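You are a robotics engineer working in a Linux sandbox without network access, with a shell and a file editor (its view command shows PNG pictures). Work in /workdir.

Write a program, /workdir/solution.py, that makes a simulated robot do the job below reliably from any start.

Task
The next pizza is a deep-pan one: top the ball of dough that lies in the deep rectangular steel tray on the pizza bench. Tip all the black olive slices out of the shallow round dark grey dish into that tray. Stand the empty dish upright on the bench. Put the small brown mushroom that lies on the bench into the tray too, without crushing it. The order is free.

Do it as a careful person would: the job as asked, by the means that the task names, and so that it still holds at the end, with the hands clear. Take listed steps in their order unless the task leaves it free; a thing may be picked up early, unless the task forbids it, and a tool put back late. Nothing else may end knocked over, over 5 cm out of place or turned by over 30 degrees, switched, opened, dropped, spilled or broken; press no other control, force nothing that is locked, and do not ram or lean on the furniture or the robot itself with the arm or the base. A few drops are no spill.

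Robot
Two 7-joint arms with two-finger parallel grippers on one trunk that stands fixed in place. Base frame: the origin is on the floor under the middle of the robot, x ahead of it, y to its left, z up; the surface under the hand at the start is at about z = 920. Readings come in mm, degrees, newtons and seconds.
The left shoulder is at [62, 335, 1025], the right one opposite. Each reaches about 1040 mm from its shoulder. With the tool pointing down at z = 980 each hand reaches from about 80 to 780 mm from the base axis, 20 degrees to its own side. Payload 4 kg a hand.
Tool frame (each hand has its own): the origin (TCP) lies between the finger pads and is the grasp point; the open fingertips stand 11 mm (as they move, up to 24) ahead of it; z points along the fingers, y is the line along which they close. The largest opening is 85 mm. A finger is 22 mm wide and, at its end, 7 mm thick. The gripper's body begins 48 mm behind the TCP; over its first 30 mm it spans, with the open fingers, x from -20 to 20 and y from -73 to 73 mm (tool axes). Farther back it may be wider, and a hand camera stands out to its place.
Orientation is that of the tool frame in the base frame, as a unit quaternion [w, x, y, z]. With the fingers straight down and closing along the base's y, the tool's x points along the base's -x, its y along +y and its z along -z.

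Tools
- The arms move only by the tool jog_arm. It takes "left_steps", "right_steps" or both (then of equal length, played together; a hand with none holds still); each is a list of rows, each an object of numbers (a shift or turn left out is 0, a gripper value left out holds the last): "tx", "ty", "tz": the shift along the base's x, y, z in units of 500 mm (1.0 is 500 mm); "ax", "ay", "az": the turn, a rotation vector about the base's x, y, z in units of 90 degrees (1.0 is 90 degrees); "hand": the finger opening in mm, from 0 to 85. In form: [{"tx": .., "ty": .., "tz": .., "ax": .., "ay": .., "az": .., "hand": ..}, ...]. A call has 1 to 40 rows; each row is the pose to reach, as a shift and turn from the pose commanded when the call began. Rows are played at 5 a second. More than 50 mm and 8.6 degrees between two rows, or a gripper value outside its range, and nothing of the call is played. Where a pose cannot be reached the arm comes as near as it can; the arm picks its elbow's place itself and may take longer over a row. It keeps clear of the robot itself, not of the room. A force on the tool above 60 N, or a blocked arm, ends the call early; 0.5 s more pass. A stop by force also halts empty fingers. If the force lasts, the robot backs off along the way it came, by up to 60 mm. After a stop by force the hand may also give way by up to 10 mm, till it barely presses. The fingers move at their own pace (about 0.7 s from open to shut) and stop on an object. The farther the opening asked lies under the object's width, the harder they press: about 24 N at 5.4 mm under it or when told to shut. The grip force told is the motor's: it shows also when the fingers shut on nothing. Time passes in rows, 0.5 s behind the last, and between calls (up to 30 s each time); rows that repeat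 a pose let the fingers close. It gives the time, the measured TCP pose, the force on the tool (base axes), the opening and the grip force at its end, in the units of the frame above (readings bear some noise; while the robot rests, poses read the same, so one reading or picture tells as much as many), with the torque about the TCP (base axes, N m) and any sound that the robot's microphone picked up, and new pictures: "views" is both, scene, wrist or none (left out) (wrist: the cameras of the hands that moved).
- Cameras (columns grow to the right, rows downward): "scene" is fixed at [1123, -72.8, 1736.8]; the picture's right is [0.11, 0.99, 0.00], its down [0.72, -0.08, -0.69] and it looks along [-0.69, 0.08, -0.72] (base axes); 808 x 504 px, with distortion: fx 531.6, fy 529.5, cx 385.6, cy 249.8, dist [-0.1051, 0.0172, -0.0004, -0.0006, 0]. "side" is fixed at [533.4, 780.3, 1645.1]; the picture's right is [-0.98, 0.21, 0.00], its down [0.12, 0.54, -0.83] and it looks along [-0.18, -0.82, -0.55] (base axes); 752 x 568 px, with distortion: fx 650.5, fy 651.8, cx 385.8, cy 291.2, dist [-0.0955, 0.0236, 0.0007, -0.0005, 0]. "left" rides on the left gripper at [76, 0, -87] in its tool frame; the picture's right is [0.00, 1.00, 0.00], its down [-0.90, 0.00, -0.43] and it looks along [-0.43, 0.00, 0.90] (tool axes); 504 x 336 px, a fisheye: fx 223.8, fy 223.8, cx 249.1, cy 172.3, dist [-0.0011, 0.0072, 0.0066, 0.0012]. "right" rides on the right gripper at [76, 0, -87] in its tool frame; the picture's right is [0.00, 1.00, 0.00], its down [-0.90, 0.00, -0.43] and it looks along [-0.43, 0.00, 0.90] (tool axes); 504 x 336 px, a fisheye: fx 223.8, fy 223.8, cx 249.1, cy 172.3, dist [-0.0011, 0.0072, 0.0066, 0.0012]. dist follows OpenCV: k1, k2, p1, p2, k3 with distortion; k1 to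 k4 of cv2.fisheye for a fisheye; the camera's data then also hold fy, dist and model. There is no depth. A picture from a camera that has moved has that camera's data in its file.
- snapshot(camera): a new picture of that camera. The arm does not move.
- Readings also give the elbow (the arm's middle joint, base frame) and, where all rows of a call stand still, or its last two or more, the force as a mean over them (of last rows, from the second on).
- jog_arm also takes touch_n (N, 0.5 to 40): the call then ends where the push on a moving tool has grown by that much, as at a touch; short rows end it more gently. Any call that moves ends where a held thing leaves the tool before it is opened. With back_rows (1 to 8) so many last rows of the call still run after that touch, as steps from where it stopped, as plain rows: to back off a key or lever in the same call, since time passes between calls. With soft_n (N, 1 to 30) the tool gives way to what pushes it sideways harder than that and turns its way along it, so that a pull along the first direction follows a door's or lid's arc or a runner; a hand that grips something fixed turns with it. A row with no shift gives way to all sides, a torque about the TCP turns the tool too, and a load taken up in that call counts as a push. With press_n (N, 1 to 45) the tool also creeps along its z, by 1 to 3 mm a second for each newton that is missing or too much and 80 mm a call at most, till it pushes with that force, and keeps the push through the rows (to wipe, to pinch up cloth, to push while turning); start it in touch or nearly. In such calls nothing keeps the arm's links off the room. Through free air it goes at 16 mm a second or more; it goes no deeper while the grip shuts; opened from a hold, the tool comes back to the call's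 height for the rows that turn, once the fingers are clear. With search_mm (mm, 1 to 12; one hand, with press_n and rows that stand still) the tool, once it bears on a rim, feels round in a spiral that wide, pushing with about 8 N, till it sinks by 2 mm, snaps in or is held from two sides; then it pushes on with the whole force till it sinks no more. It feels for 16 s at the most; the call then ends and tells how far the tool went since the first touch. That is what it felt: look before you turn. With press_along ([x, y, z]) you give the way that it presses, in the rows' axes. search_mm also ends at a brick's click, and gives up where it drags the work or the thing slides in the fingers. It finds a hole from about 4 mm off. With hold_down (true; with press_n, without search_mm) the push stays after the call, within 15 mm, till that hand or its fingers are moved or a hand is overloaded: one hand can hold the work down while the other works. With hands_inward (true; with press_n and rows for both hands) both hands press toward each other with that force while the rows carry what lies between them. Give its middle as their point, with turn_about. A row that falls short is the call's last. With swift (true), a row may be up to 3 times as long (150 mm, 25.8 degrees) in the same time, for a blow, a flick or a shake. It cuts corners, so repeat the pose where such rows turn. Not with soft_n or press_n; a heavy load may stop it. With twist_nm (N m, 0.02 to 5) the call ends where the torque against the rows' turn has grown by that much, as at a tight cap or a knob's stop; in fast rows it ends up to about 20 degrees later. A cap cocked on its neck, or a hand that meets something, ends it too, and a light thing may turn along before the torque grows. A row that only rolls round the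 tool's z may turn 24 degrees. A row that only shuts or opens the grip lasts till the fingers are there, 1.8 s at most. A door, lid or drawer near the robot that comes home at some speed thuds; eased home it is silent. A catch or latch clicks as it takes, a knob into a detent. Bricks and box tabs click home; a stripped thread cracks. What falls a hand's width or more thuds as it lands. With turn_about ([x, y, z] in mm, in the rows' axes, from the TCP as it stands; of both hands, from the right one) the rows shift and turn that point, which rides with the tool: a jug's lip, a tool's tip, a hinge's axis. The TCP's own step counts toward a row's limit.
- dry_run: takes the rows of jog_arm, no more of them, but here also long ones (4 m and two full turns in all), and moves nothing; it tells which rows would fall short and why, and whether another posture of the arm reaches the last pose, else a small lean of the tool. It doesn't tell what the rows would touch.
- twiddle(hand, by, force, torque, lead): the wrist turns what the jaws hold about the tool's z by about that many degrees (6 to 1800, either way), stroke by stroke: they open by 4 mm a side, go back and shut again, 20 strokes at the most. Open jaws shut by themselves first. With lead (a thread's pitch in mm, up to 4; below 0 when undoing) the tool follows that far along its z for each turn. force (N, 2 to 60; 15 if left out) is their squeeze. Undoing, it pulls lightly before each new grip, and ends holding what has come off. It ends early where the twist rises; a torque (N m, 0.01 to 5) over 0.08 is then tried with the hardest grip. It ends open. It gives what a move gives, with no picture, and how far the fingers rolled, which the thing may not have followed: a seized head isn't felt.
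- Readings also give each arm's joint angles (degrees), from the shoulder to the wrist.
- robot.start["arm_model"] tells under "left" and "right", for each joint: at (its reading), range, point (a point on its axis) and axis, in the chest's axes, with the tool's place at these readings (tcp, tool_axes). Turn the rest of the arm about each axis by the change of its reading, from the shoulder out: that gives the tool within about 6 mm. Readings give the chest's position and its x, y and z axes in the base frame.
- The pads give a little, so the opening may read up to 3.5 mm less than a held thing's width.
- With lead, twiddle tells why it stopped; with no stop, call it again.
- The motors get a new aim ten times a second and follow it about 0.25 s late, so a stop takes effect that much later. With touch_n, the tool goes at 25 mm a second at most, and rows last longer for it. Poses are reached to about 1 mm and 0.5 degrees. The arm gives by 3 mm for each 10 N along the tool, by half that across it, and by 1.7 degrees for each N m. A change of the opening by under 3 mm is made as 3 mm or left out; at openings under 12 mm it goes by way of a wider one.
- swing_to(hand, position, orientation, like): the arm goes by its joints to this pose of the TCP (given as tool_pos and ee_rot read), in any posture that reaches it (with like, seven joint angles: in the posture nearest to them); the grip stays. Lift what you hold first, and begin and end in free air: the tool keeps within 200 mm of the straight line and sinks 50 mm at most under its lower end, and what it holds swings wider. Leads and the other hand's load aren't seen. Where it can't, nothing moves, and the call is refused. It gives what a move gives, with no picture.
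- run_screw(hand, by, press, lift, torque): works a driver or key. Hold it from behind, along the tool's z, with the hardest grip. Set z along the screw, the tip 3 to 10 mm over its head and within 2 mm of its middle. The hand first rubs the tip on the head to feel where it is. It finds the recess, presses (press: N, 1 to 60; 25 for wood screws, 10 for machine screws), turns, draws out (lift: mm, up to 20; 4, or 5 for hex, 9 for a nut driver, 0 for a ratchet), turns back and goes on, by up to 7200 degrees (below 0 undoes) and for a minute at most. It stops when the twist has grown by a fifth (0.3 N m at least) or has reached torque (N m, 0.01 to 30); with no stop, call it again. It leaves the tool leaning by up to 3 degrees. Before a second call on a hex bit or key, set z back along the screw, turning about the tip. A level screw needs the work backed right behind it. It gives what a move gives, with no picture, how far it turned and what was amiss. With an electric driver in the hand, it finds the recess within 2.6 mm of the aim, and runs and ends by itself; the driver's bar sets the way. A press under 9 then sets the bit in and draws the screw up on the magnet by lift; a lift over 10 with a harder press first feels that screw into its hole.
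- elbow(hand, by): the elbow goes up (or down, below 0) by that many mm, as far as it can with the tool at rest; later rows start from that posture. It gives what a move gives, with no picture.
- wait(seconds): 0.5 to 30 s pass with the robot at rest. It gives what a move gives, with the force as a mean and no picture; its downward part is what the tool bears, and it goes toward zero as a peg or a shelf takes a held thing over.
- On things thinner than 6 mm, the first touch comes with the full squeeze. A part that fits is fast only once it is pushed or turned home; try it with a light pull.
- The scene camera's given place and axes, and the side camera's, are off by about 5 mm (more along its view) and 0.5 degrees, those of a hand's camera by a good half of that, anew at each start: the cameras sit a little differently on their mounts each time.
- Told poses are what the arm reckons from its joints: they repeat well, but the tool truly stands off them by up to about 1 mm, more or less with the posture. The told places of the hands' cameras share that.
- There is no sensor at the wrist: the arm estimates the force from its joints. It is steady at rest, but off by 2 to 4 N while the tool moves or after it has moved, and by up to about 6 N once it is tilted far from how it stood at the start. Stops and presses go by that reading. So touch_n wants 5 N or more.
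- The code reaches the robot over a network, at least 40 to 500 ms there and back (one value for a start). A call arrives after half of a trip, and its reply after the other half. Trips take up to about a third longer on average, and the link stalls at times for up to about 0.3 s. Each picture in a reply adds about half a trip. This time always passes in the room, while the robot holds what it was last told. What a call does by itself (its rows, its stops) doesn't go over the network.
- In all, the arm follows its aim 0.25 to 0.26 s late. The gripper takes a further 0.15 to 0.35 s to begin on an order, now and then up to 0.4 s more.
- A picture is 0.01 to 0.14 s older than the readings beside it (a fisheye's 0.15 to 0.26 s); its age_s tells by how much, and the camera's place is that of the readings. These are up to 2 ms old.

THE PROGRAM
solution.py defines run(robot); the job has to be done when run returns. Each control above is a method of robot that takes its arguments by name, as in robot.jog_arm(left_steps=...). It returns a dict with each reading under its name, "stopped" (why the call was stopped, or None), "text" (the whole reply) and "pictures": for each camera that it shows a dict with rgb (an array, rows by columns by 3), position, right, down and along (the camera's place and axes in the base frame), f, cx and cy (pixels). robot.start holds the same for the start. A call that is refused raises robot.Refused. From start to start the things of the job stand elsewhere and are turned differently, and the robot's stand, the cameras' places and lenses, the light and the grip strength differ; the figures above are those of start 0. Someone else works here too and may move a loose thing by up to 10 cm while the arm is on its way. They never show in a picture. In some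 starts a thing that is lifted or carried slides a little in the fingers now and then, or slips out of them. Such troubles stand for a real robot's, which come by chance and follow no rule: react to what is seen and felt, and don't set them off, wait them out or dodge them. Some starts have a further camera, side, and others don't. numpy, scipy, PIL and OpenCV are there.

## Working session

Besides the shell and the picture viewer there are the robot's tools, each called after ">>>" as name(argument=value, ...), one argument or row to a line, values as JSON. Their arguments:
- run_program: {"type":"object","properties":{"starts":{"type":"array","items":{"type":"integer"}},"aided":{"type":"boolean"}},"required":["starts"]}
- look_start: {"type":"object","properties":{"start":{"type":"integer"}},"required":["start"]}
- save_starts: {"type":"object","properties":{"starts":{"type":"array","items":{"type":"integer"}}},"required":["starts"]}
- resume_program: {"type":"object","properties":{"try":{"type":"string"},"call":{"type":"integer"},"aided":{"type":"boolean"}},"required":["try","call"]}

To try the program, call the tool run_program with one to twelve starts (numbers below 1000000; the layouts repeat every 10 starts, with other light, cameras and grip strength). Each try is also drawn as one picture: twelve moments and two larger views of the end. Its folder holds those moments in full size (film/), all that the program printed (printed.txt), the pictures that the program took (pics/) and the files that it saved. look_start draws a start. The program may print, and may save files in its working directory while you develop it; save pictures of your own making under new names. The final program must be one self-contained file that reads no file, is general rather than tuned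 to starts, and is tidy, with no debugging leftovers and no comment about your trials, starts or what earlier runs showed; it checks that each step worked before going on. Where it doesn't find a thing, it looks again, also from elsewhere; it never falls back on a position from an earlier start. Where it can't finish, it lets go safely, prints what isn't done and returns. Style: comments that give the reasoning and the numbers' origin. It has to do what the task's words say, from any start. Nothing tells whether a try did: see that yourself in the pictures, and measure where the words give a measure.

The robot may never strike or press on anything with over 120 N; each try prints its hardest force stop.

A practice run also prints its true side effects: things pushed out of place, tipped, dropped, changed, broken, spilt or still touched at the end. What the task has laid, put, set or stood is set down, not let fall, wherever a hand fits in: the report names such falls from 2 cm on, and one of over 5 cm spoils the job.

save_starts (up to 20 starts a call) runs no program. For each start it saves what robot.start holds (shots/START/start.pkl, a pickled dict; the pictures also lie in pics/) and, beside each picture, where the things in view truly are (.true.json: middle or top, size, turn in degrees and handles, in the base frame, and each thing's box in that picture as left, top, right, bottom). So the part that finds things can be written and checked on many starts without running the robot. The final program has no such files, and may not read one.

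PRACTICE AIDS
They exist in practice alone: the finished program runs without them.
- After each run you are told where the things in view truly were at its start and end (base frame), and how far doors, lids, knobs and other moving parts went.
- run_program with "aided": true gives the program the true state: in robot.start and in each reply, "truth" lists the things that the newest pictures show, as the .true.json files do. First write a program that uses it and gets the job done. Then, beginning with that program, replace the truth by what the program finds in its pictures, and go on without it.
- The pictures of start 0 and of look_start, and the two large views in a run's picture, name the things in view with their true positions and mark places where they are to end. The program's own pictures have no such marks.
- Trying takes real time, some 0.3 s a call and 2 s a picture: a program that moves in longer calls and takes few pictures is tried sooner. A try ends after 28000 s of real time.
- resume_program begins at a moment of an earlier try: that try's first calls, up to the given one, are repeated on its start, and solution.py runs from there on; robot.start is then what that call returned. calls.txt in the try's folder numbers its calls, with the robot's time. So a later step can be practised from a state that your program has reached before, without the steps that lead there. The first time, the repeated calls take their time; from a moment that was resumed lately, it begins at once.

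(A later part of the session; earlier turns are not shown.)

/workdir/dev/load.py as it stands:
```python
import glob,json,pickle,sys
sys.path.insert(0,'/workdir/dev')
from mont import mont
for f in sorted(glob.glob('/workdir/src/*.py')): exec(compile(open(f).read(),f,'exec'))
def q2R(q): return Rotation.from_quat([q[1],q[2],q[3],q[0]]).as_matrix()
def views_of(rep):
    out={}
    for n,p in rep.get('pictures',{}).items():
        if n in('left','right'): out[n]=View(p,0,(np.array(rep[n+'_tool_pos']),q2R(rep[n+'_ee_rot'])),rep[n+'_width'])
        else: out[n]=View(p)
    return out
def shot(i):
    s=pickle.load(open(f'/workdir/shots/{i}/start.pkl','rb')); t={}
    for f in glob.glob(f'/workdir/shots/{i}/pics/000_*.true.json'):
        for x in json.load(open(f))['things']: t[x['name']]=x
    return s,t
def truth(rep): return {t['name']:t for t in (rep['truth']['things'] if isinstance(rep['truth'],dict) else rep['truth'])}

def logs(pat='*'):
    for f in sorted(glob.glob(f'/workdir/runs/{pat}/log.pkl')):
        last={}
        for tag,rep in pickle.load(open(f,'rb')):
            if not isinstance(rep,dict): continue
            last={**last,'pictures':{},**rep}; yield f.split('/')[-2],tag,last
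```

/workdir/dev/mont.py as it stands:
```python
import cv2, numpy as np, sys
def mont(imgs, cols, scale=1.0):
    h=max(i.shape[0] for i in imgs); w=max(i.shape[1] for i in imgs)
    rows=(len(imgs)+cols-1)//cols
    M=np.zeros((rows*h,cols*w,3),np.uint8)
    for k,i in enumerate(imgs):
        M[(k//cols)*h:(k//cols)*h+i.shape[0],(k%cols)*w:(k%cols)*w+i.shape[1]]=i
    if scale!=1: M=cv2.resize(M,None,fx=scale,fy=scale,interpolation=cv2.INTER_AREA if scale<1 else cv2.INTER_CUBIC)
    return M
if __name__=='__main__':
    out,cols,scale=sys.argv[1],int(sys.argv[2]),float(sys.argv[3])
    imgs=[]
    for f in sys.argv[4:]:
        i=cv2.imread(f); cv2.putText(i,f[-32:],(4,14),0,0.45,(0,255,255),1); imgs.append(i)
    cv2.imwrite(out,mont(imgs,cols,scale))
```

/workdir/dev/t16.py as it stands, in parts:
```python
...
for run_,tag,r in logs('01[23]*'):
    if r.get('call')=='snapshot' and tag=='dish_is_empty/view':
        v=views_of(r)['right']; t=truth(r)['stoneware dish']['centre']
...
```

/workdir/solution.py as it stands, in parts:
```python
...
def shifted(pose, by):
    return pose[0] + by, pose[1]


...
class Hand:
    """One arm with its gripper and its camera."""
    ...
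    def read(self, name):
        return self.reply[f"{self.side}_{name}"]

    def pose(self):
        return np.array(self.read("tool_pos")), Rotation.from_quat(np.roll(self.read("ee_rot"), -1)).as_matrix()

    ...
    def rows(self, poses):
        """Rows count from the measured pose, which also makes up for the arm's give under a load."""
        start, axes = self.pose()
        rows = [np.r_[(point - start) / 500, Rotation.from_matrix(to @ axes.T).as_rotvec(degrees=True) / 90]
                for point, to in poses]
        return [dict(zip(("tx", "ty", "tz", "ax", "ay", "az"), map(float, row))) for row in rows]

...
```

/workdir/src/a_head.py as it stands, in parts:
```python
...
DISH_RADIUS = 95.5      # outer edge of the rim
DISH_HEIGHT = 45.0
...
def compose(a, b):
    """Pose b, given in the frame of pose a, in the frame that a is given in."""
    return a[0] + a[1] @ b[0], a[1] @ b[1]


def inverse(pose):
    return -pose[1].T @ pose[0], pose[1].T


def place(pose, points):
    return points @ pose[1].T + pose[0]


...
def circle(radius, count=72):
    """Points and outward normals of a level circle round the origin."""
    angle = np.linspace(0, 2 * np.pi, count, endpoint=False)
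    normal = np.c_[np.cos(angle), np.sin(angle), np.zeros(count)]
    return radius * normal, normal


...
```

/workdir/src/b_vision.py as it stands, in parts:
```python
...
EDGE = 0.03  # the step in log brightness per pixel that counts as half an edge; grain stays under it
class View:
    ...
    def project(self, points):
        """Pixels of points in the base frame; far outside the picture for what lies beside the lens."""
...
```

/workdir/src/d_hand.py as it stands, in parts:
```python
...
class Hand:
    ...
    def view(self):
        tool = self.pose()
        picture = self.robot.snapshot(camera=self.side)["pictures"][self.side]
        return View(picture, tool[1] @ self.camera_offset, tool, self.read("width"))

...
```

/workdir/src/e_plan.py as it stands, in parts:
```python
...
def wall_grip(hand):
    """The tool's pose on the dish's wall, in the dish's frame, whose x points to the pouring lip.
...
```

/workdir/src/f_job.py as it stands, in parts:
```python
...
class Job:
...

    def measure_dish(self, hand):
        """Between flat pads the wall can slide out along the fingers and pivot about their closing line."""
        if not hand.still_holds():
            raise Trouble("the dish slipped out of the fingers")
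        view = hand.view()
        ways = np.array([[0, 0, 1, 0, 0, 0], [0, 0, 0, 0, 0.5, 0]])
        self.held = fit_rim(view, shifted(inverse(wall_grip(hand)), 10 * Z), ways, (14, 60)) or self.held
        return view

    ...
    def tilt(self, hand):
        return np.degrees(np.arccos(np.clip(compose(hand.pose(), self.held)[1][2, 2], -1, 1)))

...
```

View /workdir/v/a.png

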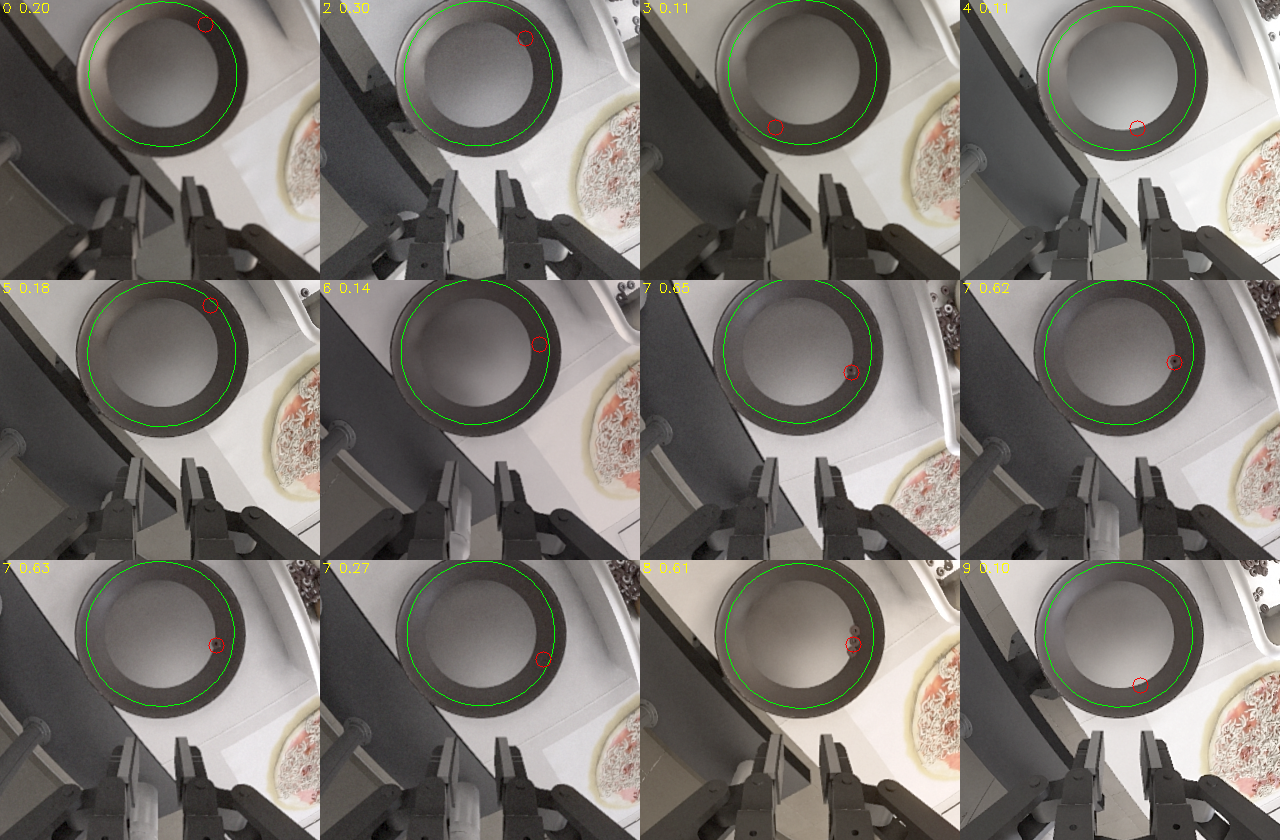

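```bash
cd /workdir/dev; cat >> load.py <<'E'
def oscore(view, dish):
    inside = np.zeros_like(view.free)
    cv2.fillPoly(inside, [view.project(place(dish, circle(DISH_RADIUS - 14)[0])).astype(np.int32)], 1)
    size = 4 * view.camera["f"] / np.linalg.norm(place(dish, -DISH_HEIGHT * Z) - view.position)  # 4 mm
    down, right = np.gradient(view.grey - ndimage.gaussian_filter(view.grey, size / 2))
    slope = (right + 1j * down) * (inside & view.free)
    field = slope ** 2 / (np.abs(slope) ** 2 + EDGE ** 2)
    e = ndimage.gaussian_filter(np.abs(field), size) - np.abs(ndimage.gaussian_filter(field, size))
    return e,inside
def sheet(ims,n,out='../v/a.png'):
    ims=list(ims)
    while len(ims)%n: ims.append(ims[0]*0)
    cv2.imwrite(out,np.vstack([np.hstack(ims[i:i+n]) for i in range(0,len(ims),n)])[:,:,::-1])
class RH: sign=-1
E
cat > t17.py <<'E'
from load import *
ims=[]
for run_,tag,r in logs('013_start[78]'):
    if r.get('call')=='snapshot' and 'measure_dish' in tag:
        v=views_of(r)['right']; D=compose(v.tool,inverse(wall_grip(RH))); tilt=np.degrees(np.arccos(D[1][2,2]))
        if tilt<110 and not('stand' in tag and 10<tilt<35): continue
        e,ins=oscore(v,D); k=np.unravel_index(e.argmax(),e.shape)
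        print(run_,r['time_s'],tilt.round(),e.max().round(2))
        im=r['pictures']['right']['rgb'].copy(); im=(255*(im/255)**0.6).astype(np.uint8)
        cv2.drawContours(im,cv2.findContours(ins,cv2.RETR_LIST,cv2.CHAIN_APPROX_NONE)[0],-1,(0,255,0),1); cv2.circle(im,(int(k[1]),int(k[0])),8,(255,0,0),1)
        im=im[30:330,190:490].copy(); cv2.putText(im,f"{run_[-1]} {tilt:.0f} {e.max():.2f}",(2,12),0,0.45,(255,255,0),1); ims.append(im)
sheet(ims,4)
E
python3 t17.py
```

```text
013_start7 128.5 126.0 0.53
013_start7 133.6 32.0 0.69
013_start7 136.0 15.0 0.59
013_start7 138.2 15.0 0.56
013_start7 139.5 14.0 0.61
013_start7 192.4 125.0 0.38
013_start7 198.6 19.0 0.64
013_start7 257.4 125.0 0.32
013_start7 264.2 19.0 0.66
013_start7 323.2 125.0 0.45
013_start7 329.4 19.0 0.1
013_start8 90.6 125.0 0.16
013_start8 96.7 21.0 0.73
013_start8 158.6 125.0 0.17
```

View /workdir/v/a.png

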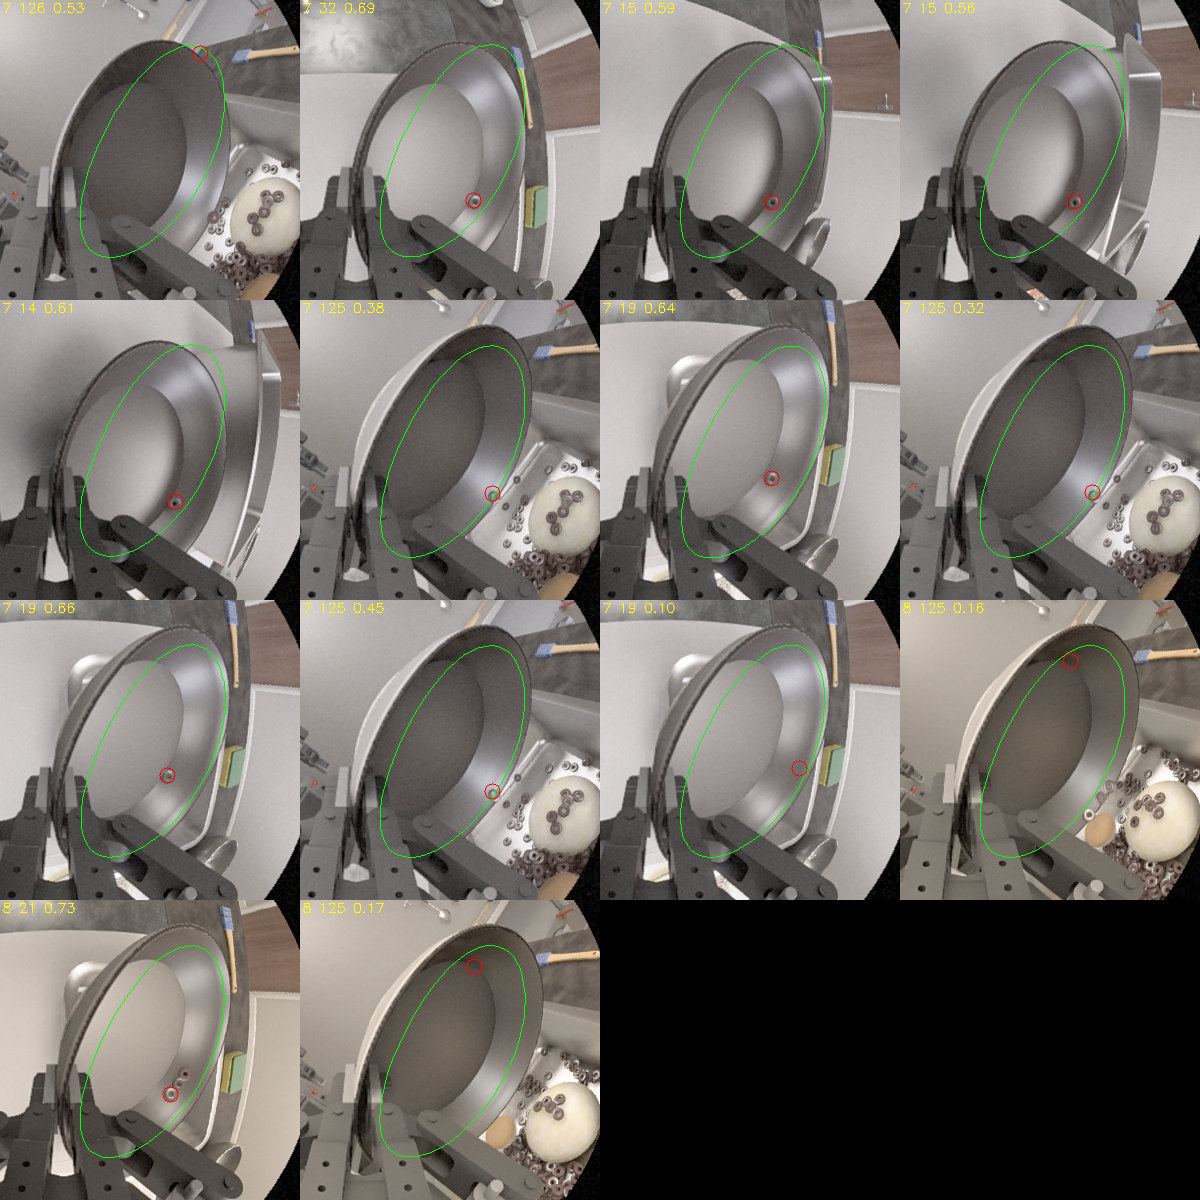

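```bash
cd /workdir/dev; cat > t17.py <<'E'
from load import *
ims=[]
for run_,tag,r in logs('01[23]_start*'):
    if r.get('call')=='snapshot' and 'measure_dish' in tag:
        v=views_of(r)['right']; D=compose(v.tool,inverse(wall_grip(RH))); tilt=np.degrees(np.arccos(D[1][2,2]))
        if tilt<110: continue
        im=r['pictures']['right']['rgb'].copy(); im=(255*(im/255)**0.6).astype(np.uint8)
        im=cv2.resize(im[165:285,330:450],None,fx=2.6,fy=2.6,interpolation=cv2.INTER_CUBIC); cv2.putText(im,f"{run_[-1]} {tilt:.0f}",(2,12),0,0.45,(255,255,0),1); ims.append(im)
sheet(ims,4)
E
python3 t17.py
```

```text
(no output)
```

View /workdir/v/a.png

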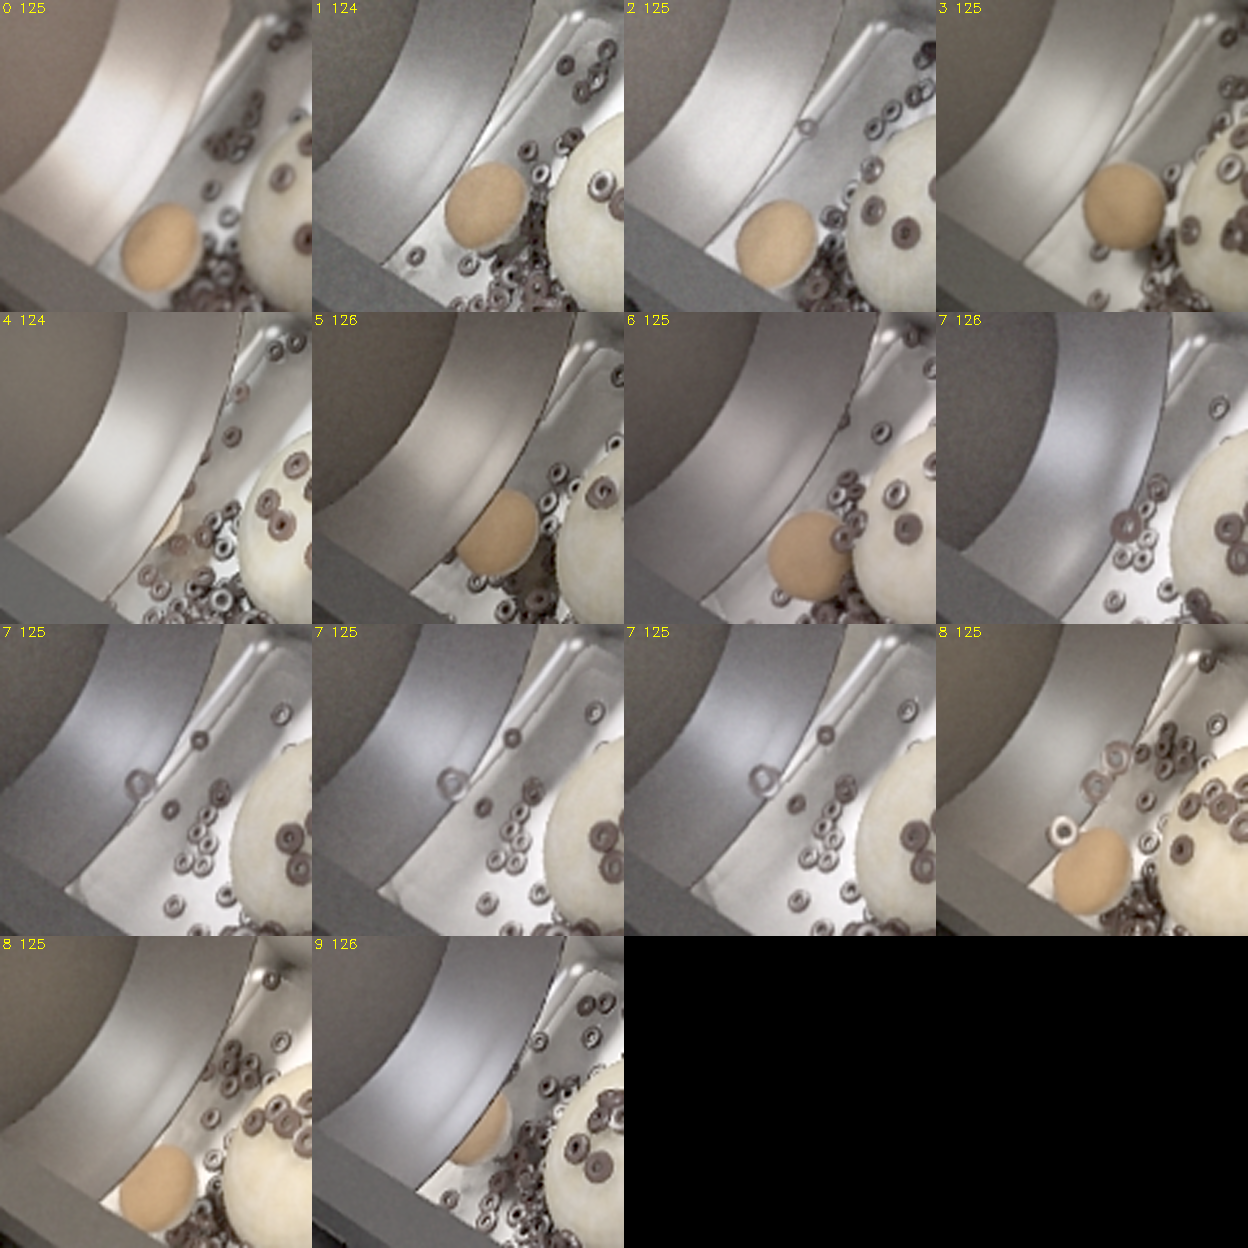

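```bash
cd /workdir/dev; cat kin.py; cat lib.py | head -60; ls
```

```text
import numpy as np,pickle
from lib import *
S=pickle.load(open('/workdir/shots/0/start.pkl','rb'))
def fk(side,q,S=S):
    m=S['arm_model'][side]; R=np.eye(3); t=np.zeros(3); pts=[];axs=[]
    for a,p,q0,qi in zip(m['axis'],m['point'],m['at'],q):
        a=np.array(a);p=np.array(p)
        pts.append(R@p+t); axs.append(R@a)
        Ri=rot(a,qi-q0); t=t+R@(p-Ri@p); R=R@Ri
    c=np.array(S['chest position'])
    return R@np.array(m['tcp'])+t+c, R@np.array(m['tool_axes']).T, np.array(pts)+c, np.array(axs)
def ik(side,p,R,q0,it=60):
    q=np.array(q0,float); lim=np.array(S['arm_model'][side]['range'])
    for _ in range(it):
        pp,RR,pts,axs=fk(side,q)
        e=np.r_[(p-pp)/300,Rot.from_matrix(R@RR.T).as_rotvec()]
        if np.linalg.norm(e)<1e-3: break
        J=np.vstack([np.cross(axs,pp-pts).T/300,axs.T])
        free=np.ones(7,bool)
        for _ in range(3):
            Jf=J*free; dq=np.degrees(Jf.T@np.linalg.solve(Jf@Jf.T+1e-3*np.eye(6),e))
            bad=((q+dq<lim[:,0])|(q+dq>lim[:,1]))&free
            if not bad.any(): break
            free&=~bad
        dq*=min(1,10/max(1e-9,abs(dq).max()))
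        q=np.clip(q+dq,lim[:,0],lim[:,1])
    return q,np.linalg.norm(e[:3])*300,np.degrees(np.linalg.norm(e[3:]))
def path(side,way,q=None,verbose=True):
    q=np.array(S['arm_model'][side]['at']) if q is None else q
    p,R,_,_=fk(side,q); lim=np.array(S['arm_model'][side]['range'])
    for p1,R1 in way:
        p1=np.array(p1,float); rv=Rot.from_matrix(R1@R.T).as_rotvec(); n=max(1,int(max(np.linalg.norm(p1-p)/20,np.degrees(np.linalg.norm(rv))/5))); worst=0
        for i in range(1,n+1):
            q,ep,er=ik(side,p+(p1-p)*i/n,Rot.from_rotvec(rv*i/n).as_matrix()@R,q); worst=max(worst,ep+er)
        p,R=p1,R1
        if verbose: print(p1.round(),q.round(),'err',round(worst,1),'elbow',fk(side,q)[2][3].round(),'wrist',fk(side,q)[2][5].round())
    return q
if __name__=='__main__':
    for side,sg in (('right',1),('left',-1)):
      for c,t in (([350,-113],[610,-30]),([450,-13],[710,70]),([354,25],[610,20])):
        print(side,c)
        # grip on the side away from the arm
        for az in (0,):
            u=rot(Z,az)@np.array([0,sg,0.]); tang=np.cross(u,Z)
            g=np.r_[c,955]+u*88
            R0=rot(tang,-30)@rot(Z,az)@DOWN
            way=[(g+[0,0,100],R0),(g,R0),(g+[0,0,120],R0)]
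            for a in (0,30,60,90,120):
                u2=np.array([0,sg,0.]); tg=np.cross(u2,Z)
                lip=np.r_[t,1040]
                Rt=rot(tg,a); way.append((lip+Rt@(u2*180),Rt@rot(Z,-az)@R0))
            path(side,way)
import numpy as np, cv2, pickle
from scipy.spatial.transform import Rotation as Rot
def q2R(q): return Rot.from_quat([q[1],q[2],q[3],q[0]]).as_matrix()
def R2q(R):
    x,y,z,w=Rot.from_matrix(R).as_quat(); return [float(w),float(x),float(y),float(z)]
def rot(axis,deg):
    a=np.array(axis,float); return Rot.from_rotvec(a/np.linalg.norm(a)*np.radians(deg)).as_matrix()
DOWN=np.diag([-1.,1,-1])
X,Y,Z=np.eye(3); VERB=False
def project(c,P):
    P=np.asarray(P,float); d=P-np.asarray(c['position'])
    x,y,z=d@np.asarray(c['right']),d@np.asarray(c['down']),d@np.asarray(c['along'])
    k=c['dist']
    if c['model']=='fisheye':
        r=np.hypot(x,y)+1e-9; t=np.arctan2(r,z); t2=t*t
        s=t*(1+t2*(k[0]+t2*(k[1]+t2*(k[2]+t2*k[3]))))/r
        u,v=x*s,y*s
    else:
        x,y=x/z,y/z; r2=x*x+y*y; s=1+r2*(k[0]+r2*(k[1]+r2*k[4]))
        u=x*s+2*k[2]*x*y+k[3]*(r2+2*x*x); v=y*s+k[2]*(r2+2*y*y)+2*k[3]*x*y
    return np.stack([c['cx']+c['f']*u,c['cy']+c['fy']*v],-1)
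def rays(c,uv):
    uv=np.asarray(uv,float); u=(uv[...,0]-c['cx'])/c['f']; v=(uv[...,1]-c['cy'])/c['fy']; k=c['dist']
    if c['model']=='fisheye':
        td=np.hypot(u,v)+1e-9; t=td.copy()
        for _ in range(10):
            t2=t*t; t=td/(1+t2*(k[0]+t2*(k[1]+t2*(k[2]+t2*k[3]))))
        d=np.stack([u/td*np.sin(t),v/td*np.sin(t),np.cos(t)],-1)
    else:
        x,y=u.copy(),v.copy()
        for _ in range(15):
            r2=x*x+y*y; s=1+r2*(k[0]+r2*(k[1]+r2*k[4]))
            x,y=(u-2*k[2]*x*y-k[3]*(r2+2*x*x))/s,(v-k[2]*(r2+2*y*y)-2*k[3]*x*y)/s
        d=np.stack([x,y,np.ones_like(x)],-1); d/=np.linalg.norm(d,axis=-1,keepdims=True)
    return d@np.array([c['right'],c['down'],c['along']])
class Arm:
    def __init__(s,robot,side,log):
        s.r=robot; s.side=side; s.last=robot.start; s.log=log; s.sync()
    def sync(s):
        s.p=np.array(s.last[s.side+'_tool_pos'],float); s.R=q2R(s.last[s.side+'_ee_rot'])
    def get(s,k): return s.last[s.side+'_'+k]
    def rows(s,way,mm=40,deg=8):
        rows=[]; p,R=s.p,s.R
        for w in way:
            p1,R1=np.array(w[0],float),w[1]
            rv=Rot.from_matrix(R1@R.T).as_rotvec()
            n=max(1,int(np.ceil(max(np.linalg.norm(p1-p)/mm,np.degrees(np.linalg.norm(rv))/deg))))
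            for i in range(1,n+1):
                rows.append((p+(p1-p)*i/n,Rot.from_rotvec(rv*i/n).as_matrix()@R,w[2] if len(w)>2 else None))
            p,R=p1,R1
        return rows
    def fmt(s,rows):
        out=[]
        for p,R,h in rows:
            t=(p-s.p)/500; a=Rot.from_matrix(R@s.R.T).as_rotvec()/(np.pi/2)
            d=dict(zip(['tx','ty','tz','ax','ay','az'],map(float,[*t,*a])))
            if h is not None: d['hand']=float(h)
            out.append(d)
        return out
    def go(s,way,mm=40,deg=8,views=None,tag='',**kw):
build.sh
crop.py
e1.py
e2.py
e3.py
e4.py
e5.py
e6.py
e7.py
hand.py
hook.py
k2.py
k3.py
kin.py
lib.py
load.py
mont.py
ov.py
rect.py
show.py
show3.py
t1.py
t10.py
t11.py
t12.py
t13.py
t14.py
t15.py
t16.py
t17.py
t2.py
t3.py
t4.py
t5.py
t6.py
t7.py
t8.py
t9.py
```

```bash
cd /workdir/dev; cat > t13.py <<'E'
from load import *
for run_,tag,r in logs('01[23]_*'):
    if 'pour/tip_to' in tag and r['call']=='jog_arm':
        v=(np.array(r['right_tool_pos']),q2R(r['right_ee_rot'])); D=compose(v,inverse(wall_grip(RH))); tilt=np.degrees(np.arccos(D[1][2,2]))
        if tilt>118: print(run_,r['time_s'],tilt.round(),r['right_joint angles'],r['right_elbow'])
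E
python3 t13.py; grep -n " 90.6 \| 90.7 " ../runs/013_start8/calls.txt; grep -n " 128.5 \| 128.6 \| 192.4 " ../runs/013_start7/calls.txt; head -3 ../runs/013_start7/calls.txt
```

```text
012_start0 93.7 125.0 [-175.4, -49.1, -153.0, 84.0, -108.9, 117.2, 68.3] [378.0, -287.0, 1298.0]
013_start1 90.1 124.0 [-175.3, -43.5, -154.1, 94.3, -102.3, 117.3, 75.3] [349.2, -289.0, 1328.1]
013_start2 107.8 125.0 [-171.6, -55.0, -152.7, 70.9, -117.5, 110.9, 59.9] [400.1, -262.0, 1264.0]
013_start3 167.3 125.0 [-171.6, -48.7, -155.4, 84.1, -110.4, 112.4, 68.7] [372.1, -266.1, 1300.0]
013_start4 104.2 124.0 [-170.6, -49.1, -153.8, 83.4, -110.9, 113.3, 68.2] [372.9, -261.2, 1297.8]
013_start5 110.7 126.0 [-171.2, -48.6, -155.8, 85.7, -111.4, 112.0, 69.8] [370.8, -263.9, 1301.0]
013_start6 94.0 125.0 [-167.6, -44.8, -149.9, 95.5, -108.7, 117.3, 74.6] [348.0, -249.0, 1321.1]
013_start7 128.5 126.0 [-166.8, -44.7, -149.5, 97.5, -110.5, 117.2, 75.2] [345.9, -245.1, 1321.9]
013_start7 192.4 125.0 [-167.6, -44.8, -150.3, 95.6, -108.8, 116.7, 74.6] [347.8, -249.1, 1320.9]
013_start7 257.4 125.0 [-167.4, -44.6, -150.1, 95.6, -108.6, 116.7, 74.7] [347.2, -248.1, 1322.2]
013_start7 323.2 125.0 [-166.9, -45.5, -148.9, 94.2, -109.0, 118.0, 73.7] [351.1, -245.0, 1316.9]
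013_start8 90.6 125.0 [-175.9, -50.0, -153.5, 81.7, -109.1, 117.0, 67.1] [382.0, -288.9, 1292.9]
013_start8 158.6 125.0 [-175.3, -50.2, -152.5, 82.5, -110.5, 117.7, 67.1] [382.1, -285.9, 1291.9]
013_start9 151.0 126.0 [-165.5, -55.2, -150.8, 72.3, -122.1, 107.5, 60.4] [392.0, -226.0, 1262.0]
83:83 90.6 s jog_arm
84:84 90.7 s snapshot
113:113 128.5 s jog_arm
114:114 128.6 s snapshot
167:167 192.4 s jog_arm
1 0.1 s snapshot
2 0.3 s snapshot
3 0.5 s snapshot
```

```bash
cd /workdir; cat > dev/x1.py <<'E'
MODE='@MODE@'
def run(robot):
    h=Hand(robot,'right'); held=inverse(wall_grip(h)); ims=[]
    def snap(label):
        robot.wait(seconds=0.5)
        p=robot.snapshot(camera='right')['pictures']['right']; im=(255*(p['rgb']/255)**0.6).astype(np.uint8)
        im=cv2.resize(im[150:290,320:460],None,fx=1.5,fy=1.5,interpolation=cv2.INTER_CUBIC); cv2.putText(im,label,(2,12),0,0.45,(255,255,0),1); ims.append(im)
    snap('0')
    D=compose(h.pose(),held); side=D[1][:,1]; head=np.cross(side,Z); head/=np.linalg.norm(head)
    for amp in (10,20,30,45):
        way={'head':-head,'side':side,'up':Z}[MODE]
        P=h.pose(); a=shifted(P,amp*way)
        for name,seq in (('alt',[a,P]*4),('rep',[a,a,P,P]*2)):
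            h.reply=robot.jog_arm(right_steps=h.rows(seq)); print(amp,name,h.reply['time_s'],h.reply['stopped'],h.read('width'),'out of reach' in h.reply['text'])
            snap(f'{MODE}{amp}{name}')
    cv2.imwrite('shake.png',np.hstack(ims)[:,:,::-1])
E
x(){ (cat src/*.py; sed "s/@MODE@/$1/" dev/x1.py) > solution.py; }; x head
```

```text
(no output)
```

>>> resume_program(
  try="013_start7",
  call=113,
  aided=true,
)

```text
start 7: the program ran to its end; ended at 157 s after 26 calls; force stops 0; side effects: olive dish tipped; olive dish is still touched; picture: runs/014_start7/film.png
truly, at the start (base frame, mm): stoneware dish middle [354.0, 25.0, 943.0], turned -173.0 degrees; dough tray middle [610.0, 20.0, 970.0], turned 90.0 degrees; pizza bench top [627.0, -310.0, 920.0], turned 90.0 degrees; mushroom middle [278.0, 220.0, 942.0], turned 56.0 degrees; pizza middle [518.0, -348.0, 923.0]; baking paper middle [515.0, -353.0, 924.0], its own corners [[682.0, -515.0, 971.0], [683.0, -197.0, 970.0], [338.0, -178.0, 920.0], [338.0, -526.0, 921.0]], 100% lying open
truly, at the end (base frame, mm): stoneware dish middle [604.0, 4.0, 1107.0], turned -133.0 degrees; dough tray middle [610.0, 20.0, 970.0], turned 90.0 degrees; pizza bench top [627.0, -310.0, 920.0], turned 90.0 degrees; mushroom middle [584.0, -57.0, 943.0], turned -169.0 degrees; dough ball middle [640.0, 20.0, 944.0]; sauce ladle middle [315.0, 510.0, 950.0], turned 98.0 degrees; kitchen scale tare button middle [499.0, 470.0, 939.0], slid to -0.0 (shut 0.0, open 2.0); serving spoon middle [405.0, 500.0, 931.0], turned 93.0 degrees; pizza middle [518.0, -348.0, 923.0]; baking paper middle [515.0, -353.0, 924.0], its own corners [[682.0, -515.0, 971.0], [683.0, -197.0,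 970.0], [338.0, -178.0, 920.0], [338.0, -526.0, 921.0]], 100% lying open; kitchen scale middle [585.0, 525.0, 929.0], turned -90.0 degrees; sponge middle [920.0, -50.0, 936.0]; steel bowl middle [860.0, -300.0, 964.0], turned 90.0 degrees
truly, parts that move: kitchen scale tare button slides from 0 (shut) to 2 (open) mm: -0 at the start, -0 to -0 on the way, -0 at the end; top bench unit drawer slides from 0 (shut) to 475 (open) mm: 0 at the start, 0 to 0 on the way, 0 at the end; second bench unit drawer slides from 0 (shut) to 475 (open) mm: 0 at the start, 0 to 0 on the way, 0 at the end
10 alt 131.9 None 4.9 False
10 rep 135.2 None 4.9 False
20 alt 138.8 None 4.9 False
20 rep 142.2 None 4.9 False
30 alt 145.6 None 4.9 False
30 rep 149.0 None 4.9 False
45 alt 152.5 None 4.9 False
45 rep 155.8 None 4.9 False
```

```bash
cd /workdir; cp runs/014_start7/shake.png v/s1.png; x(){ (cat src/*.py; sed "s/@MODE@/$1/" dev/x1.py) > solution.py; }; x side
```

```text
(no output)
```

>>> resume_program(
  try="013_start7",
  call=113,
  aided=true,
)

```text
start 7: the program ran to its end; ended at 157 s after 26 calls; force stops 0; side effects: olive dish tipped; olive dish is still touched; picture: runs/015_start7/film.png
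truly, at the start (base frame, mm): stoneware dish middle [354.0, 25.0, 943.0], turned -173.0 degrees; dough tray middle [610.0, 20.0, 970.0], turned 90.0 degrees; pizza bench top [627.0, -310.0, 920.0], turned 90.0 degrees; mushroom middle [278.0, 220.0, 942.0], turned 56.0 degrees; pizza middle [518.0, -348.0, 923.0]; baking paper middle [515.0, -353.0, 924.0], its own corners [[682.0, -515.0, 971.0], [683.0, -197.0, 970.0], [338.0, -178.0, 920.0], [338.0, -526.0, 921.0]], 100% lying open
truly, at the end (base frame, mm): stoneware dish middle [604.0, 5.0, 1109.0], turned -133.0 degrees; dough tray middle [610.0, 20.0, 970.0], turned 90.0 degrees; pizza bench top [627.0, -310.0, 920.0], turned 90.0 degrees; mushroom middle [584.0, -57.0, 943.0], turned -169.0 degrees; dough ball middle [640.0, 20.0, 944.0]; sauce ladle middle [315.0, 510.0, 950.0], turned 98.0 degrees; kitchen scale tare button middle [499.0, 470.0, 939.0], slid to -0.0 (shut 0.0, open 2.0); serving spoon middle [405.0, 500.0, 931.0], turned 93.0 degrees; pizza middle [518.0, -348.0, 923.0]; baking paper middle [515.0, -353.0, 924.0], its own corners [[682.0, -515.0, 971.0], [683.0, -197.0, 970.0], [338.0, -178.0, 920.0], [338.0, -526.0, 921.0]], 100% lying open; kitchen scale middle [585.0, 525.0, 929.0], turned -90.0 degrees; sponge middle [920.0, -50.0, 936.0]; steel bowl middle [860.0, -300.0, 964.0], turned 90.0 degrees
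truly, parts that move: kitchen scale tare button slides from 0 (shut) to 2 (open) mm: -0 at the start, -0 to -0 on the way, -0 at the end
10 alt 131.8 None 4.9 False
10 rep 135.2 None 4.9 False
20 alt 138.7 None 4.9 False
20 rep 142.0 None 4.9 False
30 alt 145.4 None 4.9 False
30 rep 148.7 None 4.9 False
45 alt 152.2 None 4.9 False
45 rep 155.5 None 4.9 False
```

```bash
cd /workdir; x(){ (cat src/*.py; sed "s/@MODE@/$1/" dev/x1.py) > solution.py; }; x up
```

```text
(no output)
```

>>> resume_program(
  try="013_start7",
  call=113,
  aided=true,
)

```text
start 7: the program ran to its end; ended at 157 s after 26 calls; force stops 0; side effects: olive dish tipped; olive dish is still touched; picture: runs/016_start7/film.png
truly, at the start (base frame, mm): stoneware dish middle [354.0, 25.0, 943.0], turned -173.0 degrees; dough tray middle [610.0, 20.0, 970.0], turned 90.0 degrees; pizza bench top [627.0, -310.0, 920.0], turned 90.0 degrees; mushroom middle [278.0, 220.0, 942.0], turned 56.0 degrees; pizza middle [518.0, -348.0, 923.0]; baking paper middle [515.0, -353.0, 924.0], its own corners [[682.0, -515.0, 971.0], [683.0, -197.0, 970.0], [338.0, -178.0, 920.0], [338.0, -526.0, 921.0]], 100% lying open
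truly, at the end (base frame, mm): stoneware dish middle [602.0, 4.0, 1108.0], turned -133.0 degrees; dough tray middle [610.0, 20.0, 970.0], turned 90.0 degrees; pizza bench top [627.0, -310.0, 920.0], turned 90.0 degrees; mushroom middle [584.0, -57.0, 943.0], turned -169.0 degrees; dough ball middle [640.0, 20.0, 944.0]; sauce ladle middle [315.0, 510.0, 950.0], turned 98.0 degrees; kitchen scale tare button middle [499.0, 470.0, 939.0], slid to -0.0 (shut 0.0, open 2.0); serving spoon middle [405.0, 500.0, 931.0], turned 93.0 degrees; pizza middle [518.0, -348.0, 923.0]; baking paper middle [515.0, -353.0, 924.0], its own corners [[682.0, -515.0, 971.0], [683.0, -197.0, 970.0], [338.0, -178.0, 920.0], [338.0, -526.0, 921.0]], 100% lying open; kitchen scale middle [585.0, 525.0, 929.0], turned -90.0 degrees; sponge middle [920.0, -50.0, 936.0]; steel bowl middle [860.0, -300.0, 964.0], turned 90.0 degrees
truly, parts that move: kitchen scale tare button slides from 0 (shut) to 2 (open) mm: -0 at the start, -0 to -0 on the way, -0 at the end
10 alt 131.8 None 4.9 False
10 rep 135.2 None 4.9 False
20 alt 138.9 None 4.9 False
20 rep 142.3 None 4.9 False
30 alt 145.8 None 4.9 False
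30 rep 149.1 None 4.9 False
45 alt 152.6 None 4.9 False
45 rep 155.9 None 4.9 False
```

```bash
cd /workdir; ls runs | tail -4; python3 -c "
import cv2,numpy as np,glob
cv2.imwrite('v/a.png',np.vstack([cv2.imread(f) for f in sorted(glob.glob('runs/01[456]*/shake.png'))]))"
```

```text
013_start9
014_start7
015_start7
016_start7
```

View /workdir/v/a.png

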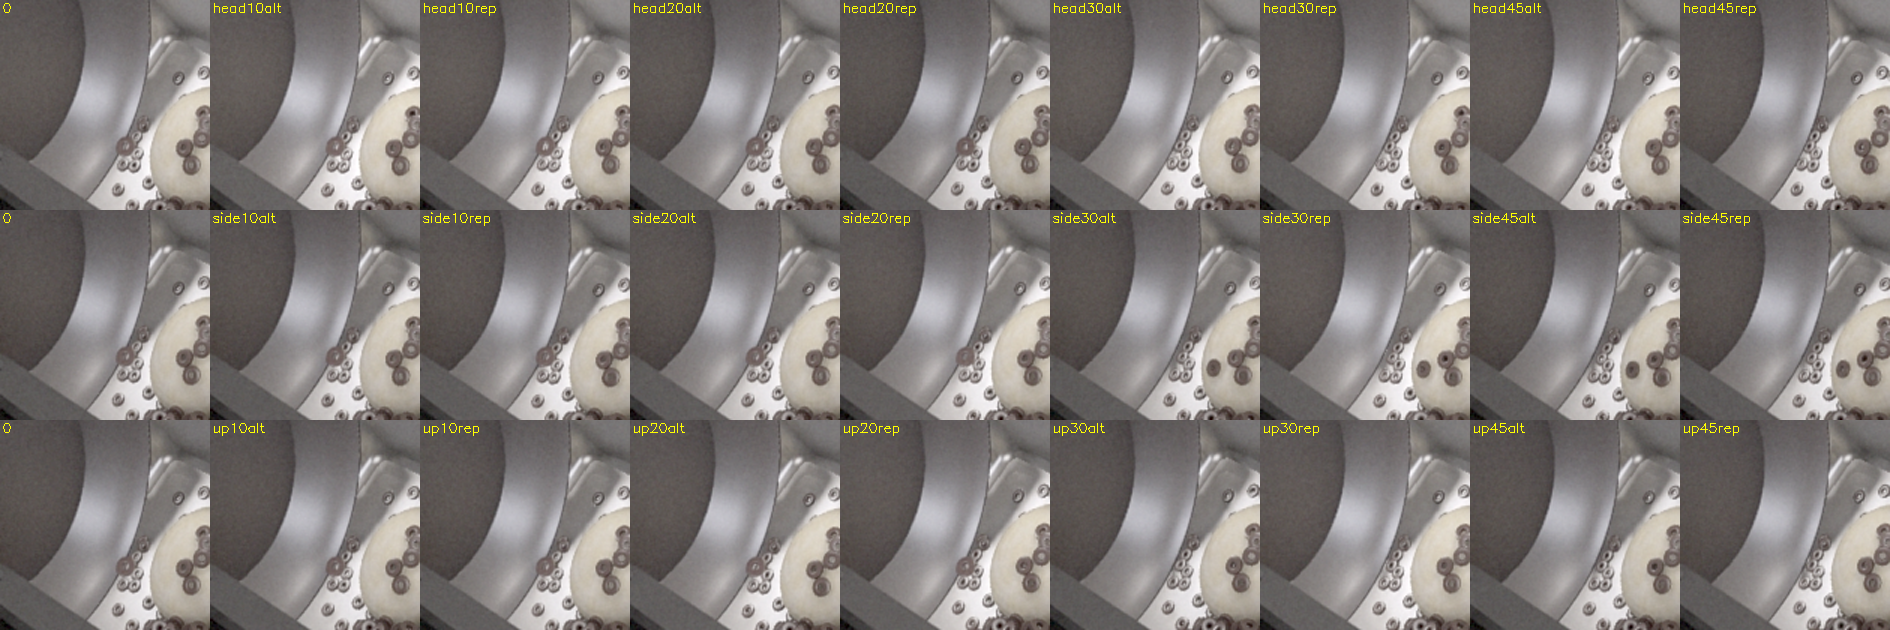

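```bash
cd /workdir; sed -e "s/for amp in (10,20,30,45)/for amp in AMPS/" dev/x1.py > dev/x2.py; x(){ (cat src/*.py; echo "AMPS=$2"; sed "s/@MODE@/$1/" dev/x2.py) > solution.py; }; x up "(0,0,0,0)"
```

```text
(no output)
```

>>> resume_program(
  try="013_start7",
  call=113,
  aided=true,
)

```text
start 7: the program ran to its end; ended at 157 s after 26 calls; force stops 0; side effects: olive dish tipped; olive dish is still touched; picture: runs/017_start7/film.png
truly, at the start (base frame, mm): stoneware dish middle [354.0, 25.0, 943.0], turned -173.0 degrees; dough tray middle [610.0, 20.0, 970.0], turned 90.0 degrees; pizza bench top [627.0, -310.0, 920.0], turned 90.0 degrees; mushroom middle [278.0, 220.0, 942.0], turned 56.0 degrees; pizza middle [518.0, -348.0, 923.0]; baking paper middle [515.0, -353.0, 924.0], its own corners [[682.0, -515.0, 971.0], [683.0, -197.0, 970.0], [338.0, -178.0, 920.0], [338.0, -526.0, 921.0]], 100% lying open
truly, at the end (base frame, mm): stoneware dish middle [604.0, 5.0, 1108.0], turned -133.0 degrees; dough tray middle [610.0, 20.0, 970.0], turned 90.0 degrees; pizza bench top [627.0, -310.0, 920.0], turned 90.0 degrees; mushroom middle [584.0, -57.0, 943.0], turned -169.0 degrees; dough ball middle [640.0, 20.0, 944.0]; sauce ladle middle [315.0, 510.0, 950.0], turned 98.0 degrees; kitchen scale tare button middle [499.0, 470.0, 939.0], slid to -0.0 (shut 0.0, open 2.0); serving spoon middle [405.0, 500.0, 931.0], turned 93.0 degrees; pizza middle [518.0, -348.0, 923.0]; baking paper middle [515.0, -353.0, 924.0], its own corners [[682.0, -515.0, 971.0], [683.0, -197.0, 970.0], [338.0, -178.0, 920.0], [338.0, -526.0, 921.0]], 100% lying open; kitchen scale middle [585.0, 525.0, 929.0], turned -90.0 degrees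; sponge middle [920.0, -50.0, 936.0]; steel bowl middle [860.0, -300.0, 964.0], turned 90.0 degrees
truly, parts that move: kitchen scale tare button slides from 0 (shut) to 2 (open) mm: -0 at the start, -0 to -0 on the way, -0 at the end
0 alt 131.8 None 4.9 False
0 rep 135.2 None 4.9 False
0 alt 138.8 None 4.9 False
0 rep 142.1 None 4.9 False
0 alt 145.5 None 4.9 False
0 rep 148.8 None 4.9 False
0 alt 152.1 None 4.9 False
0 rep 155.5 None 4.9 False
```

```bash
cd /workdir; x(){ (cat src/*.py; echo "AMPS=$2"; sed "s/@MODE@/$1/" dev/x2.py) > solution.py; }; x up "(30,40,0,0)"
```

```text
(no output)
```

>>> resume_program(
  try="013_start7",
  call=113,
  aided=true,
)

```text
start 7: the program ran to its end; ended at 157 s after 26 calls; force stops 0; side effects: olive dish tipped; olive dish is still touched; picture: runs/018_start7/film.png
truly, at the start (base frame, mm): stoneware dish middle [354.0, 25.0, 943.0], turned -173.0 degrees; dough tray middle [610.0, 20.0, 970.0], turned 90.0 degrees; pizza bench top [627.0, -310.0, 920.0], turned 90.0 degrees; mushroom middle [278.0, 220.0, 942.0], turned 56.0 degrees; pizza middle [518.0, -348.0, 923.0]; baking paper middle [515.0, -353.0, 924.0], its own corners [[682.0, -515.0, 971.0], [683.0, -197.0, 970.0], [338.0, -178.0, 920.0], [338.0, -526.0, 921.0]], 100% lying open
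truly, at the end (base frame, mm): stoneware dish middle [603.0, 5.0, 1107.0], turned -133.0 degrees; dough tray middle [610.0, 20.0, 970.0], turned 90.0 degrees; pizza bench top [627.0, -310.0, 920.0], turned 90.0 degrees; mushroom middle [584.0, -57.0, 943.0], turned -169.0 degrees; dough ball middle [640.0, 20.0, 944.0]; sauce ladle middle [315.0, 510.0, 950.0], turned 98.0 degrees; kitchen scale tare button middle [499.0, 470.0, 939.0], slid to -0.0 (shut 0.0, open 2.0); serving spoon middle [405.0, 500.0, 931.0], turned 93.0 degrees; pizza middle [518.0, -348.0, 923.0]; baking paper middle [515.0, -353.0, 924.0], its own corners [[682.0, -515.0, 971.0], [683.0, -197.0, 970.0], [338.0, -178.0, 920.0], [338.0, -526.0, 921.0]], 100% lying open; kitchen scale middle [585.0, 525.0, 929.0], turned -90.0 degrees; sponge middle [920.0, -50.0, 936.0]; steel bowl middle [860.0, -300.0, 964.0], turned 90.0 degrees
truly, parts that move: kitchen scale tare button slides from 0 (shut) to 2 (open) mm: -0 at the start, -0 to -0 on the way, -0 at the end
30 alt 132.0 None 4.9 False
30 rep 135.3 None 4.9 False
40 alt 139.0 None 4.9 False
40 rep 142.3 None 4.9 False
0 alt 145.7 None 4.9 False
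0 rep 149.0 None 4.9 False
0 alt 152.3 None 4.9 False
0 rep 155.7 None 4.9 False
```

```bash
cd /workdir; python3 -c "
import cv2,numpy as np,glob
cv2.imwrite('v/a.png',np.vstack([cv2.imread(f) for f in sorted(glob.glob('runs/01[78]*/shake.png'))]))"
```

```text
(no output)
```

View /workdir/v/a.png

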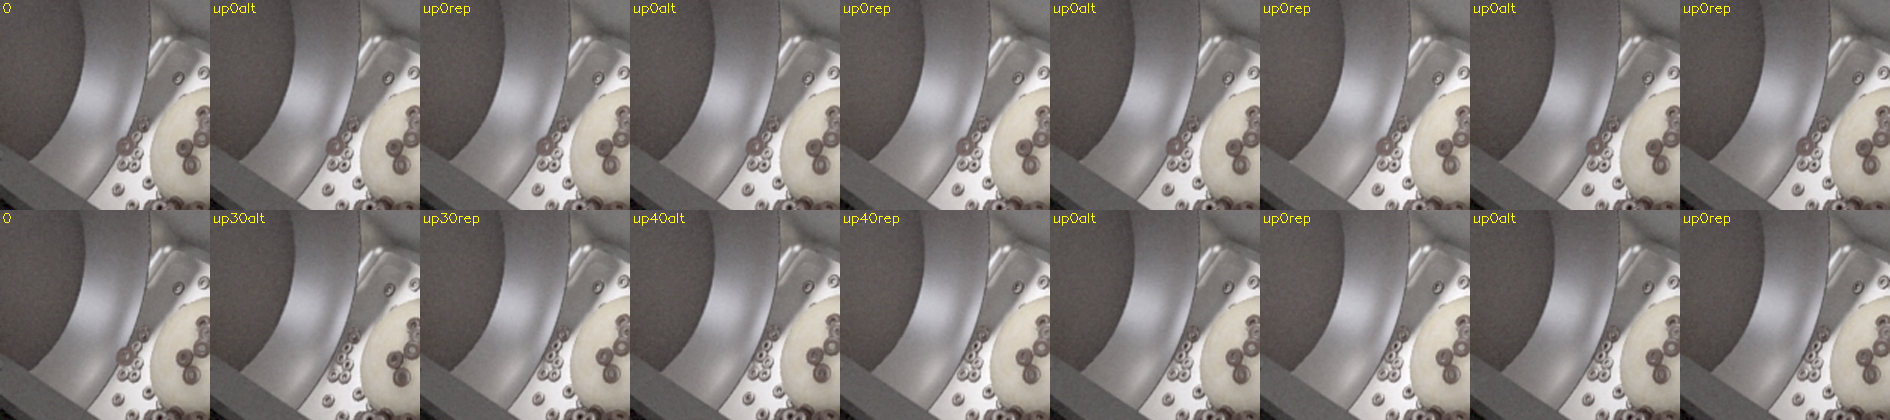

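```bash
cd /workdir; sed -i "s/for name,seq in (('alt',\[a,P\]\*4),('rep',\[a,a,P,P\]\*2)):/for name,seq in (('alt',[a,P]*4),):/" dev/x2.py; x(){ (cat src/*.py; echo "AMPS=$2"; sed "s/@MODE@/$1/" dev/x2.py) > solution.py; }; x head "(15,22,30,38,46,46)"
```

```text
(no output)
```

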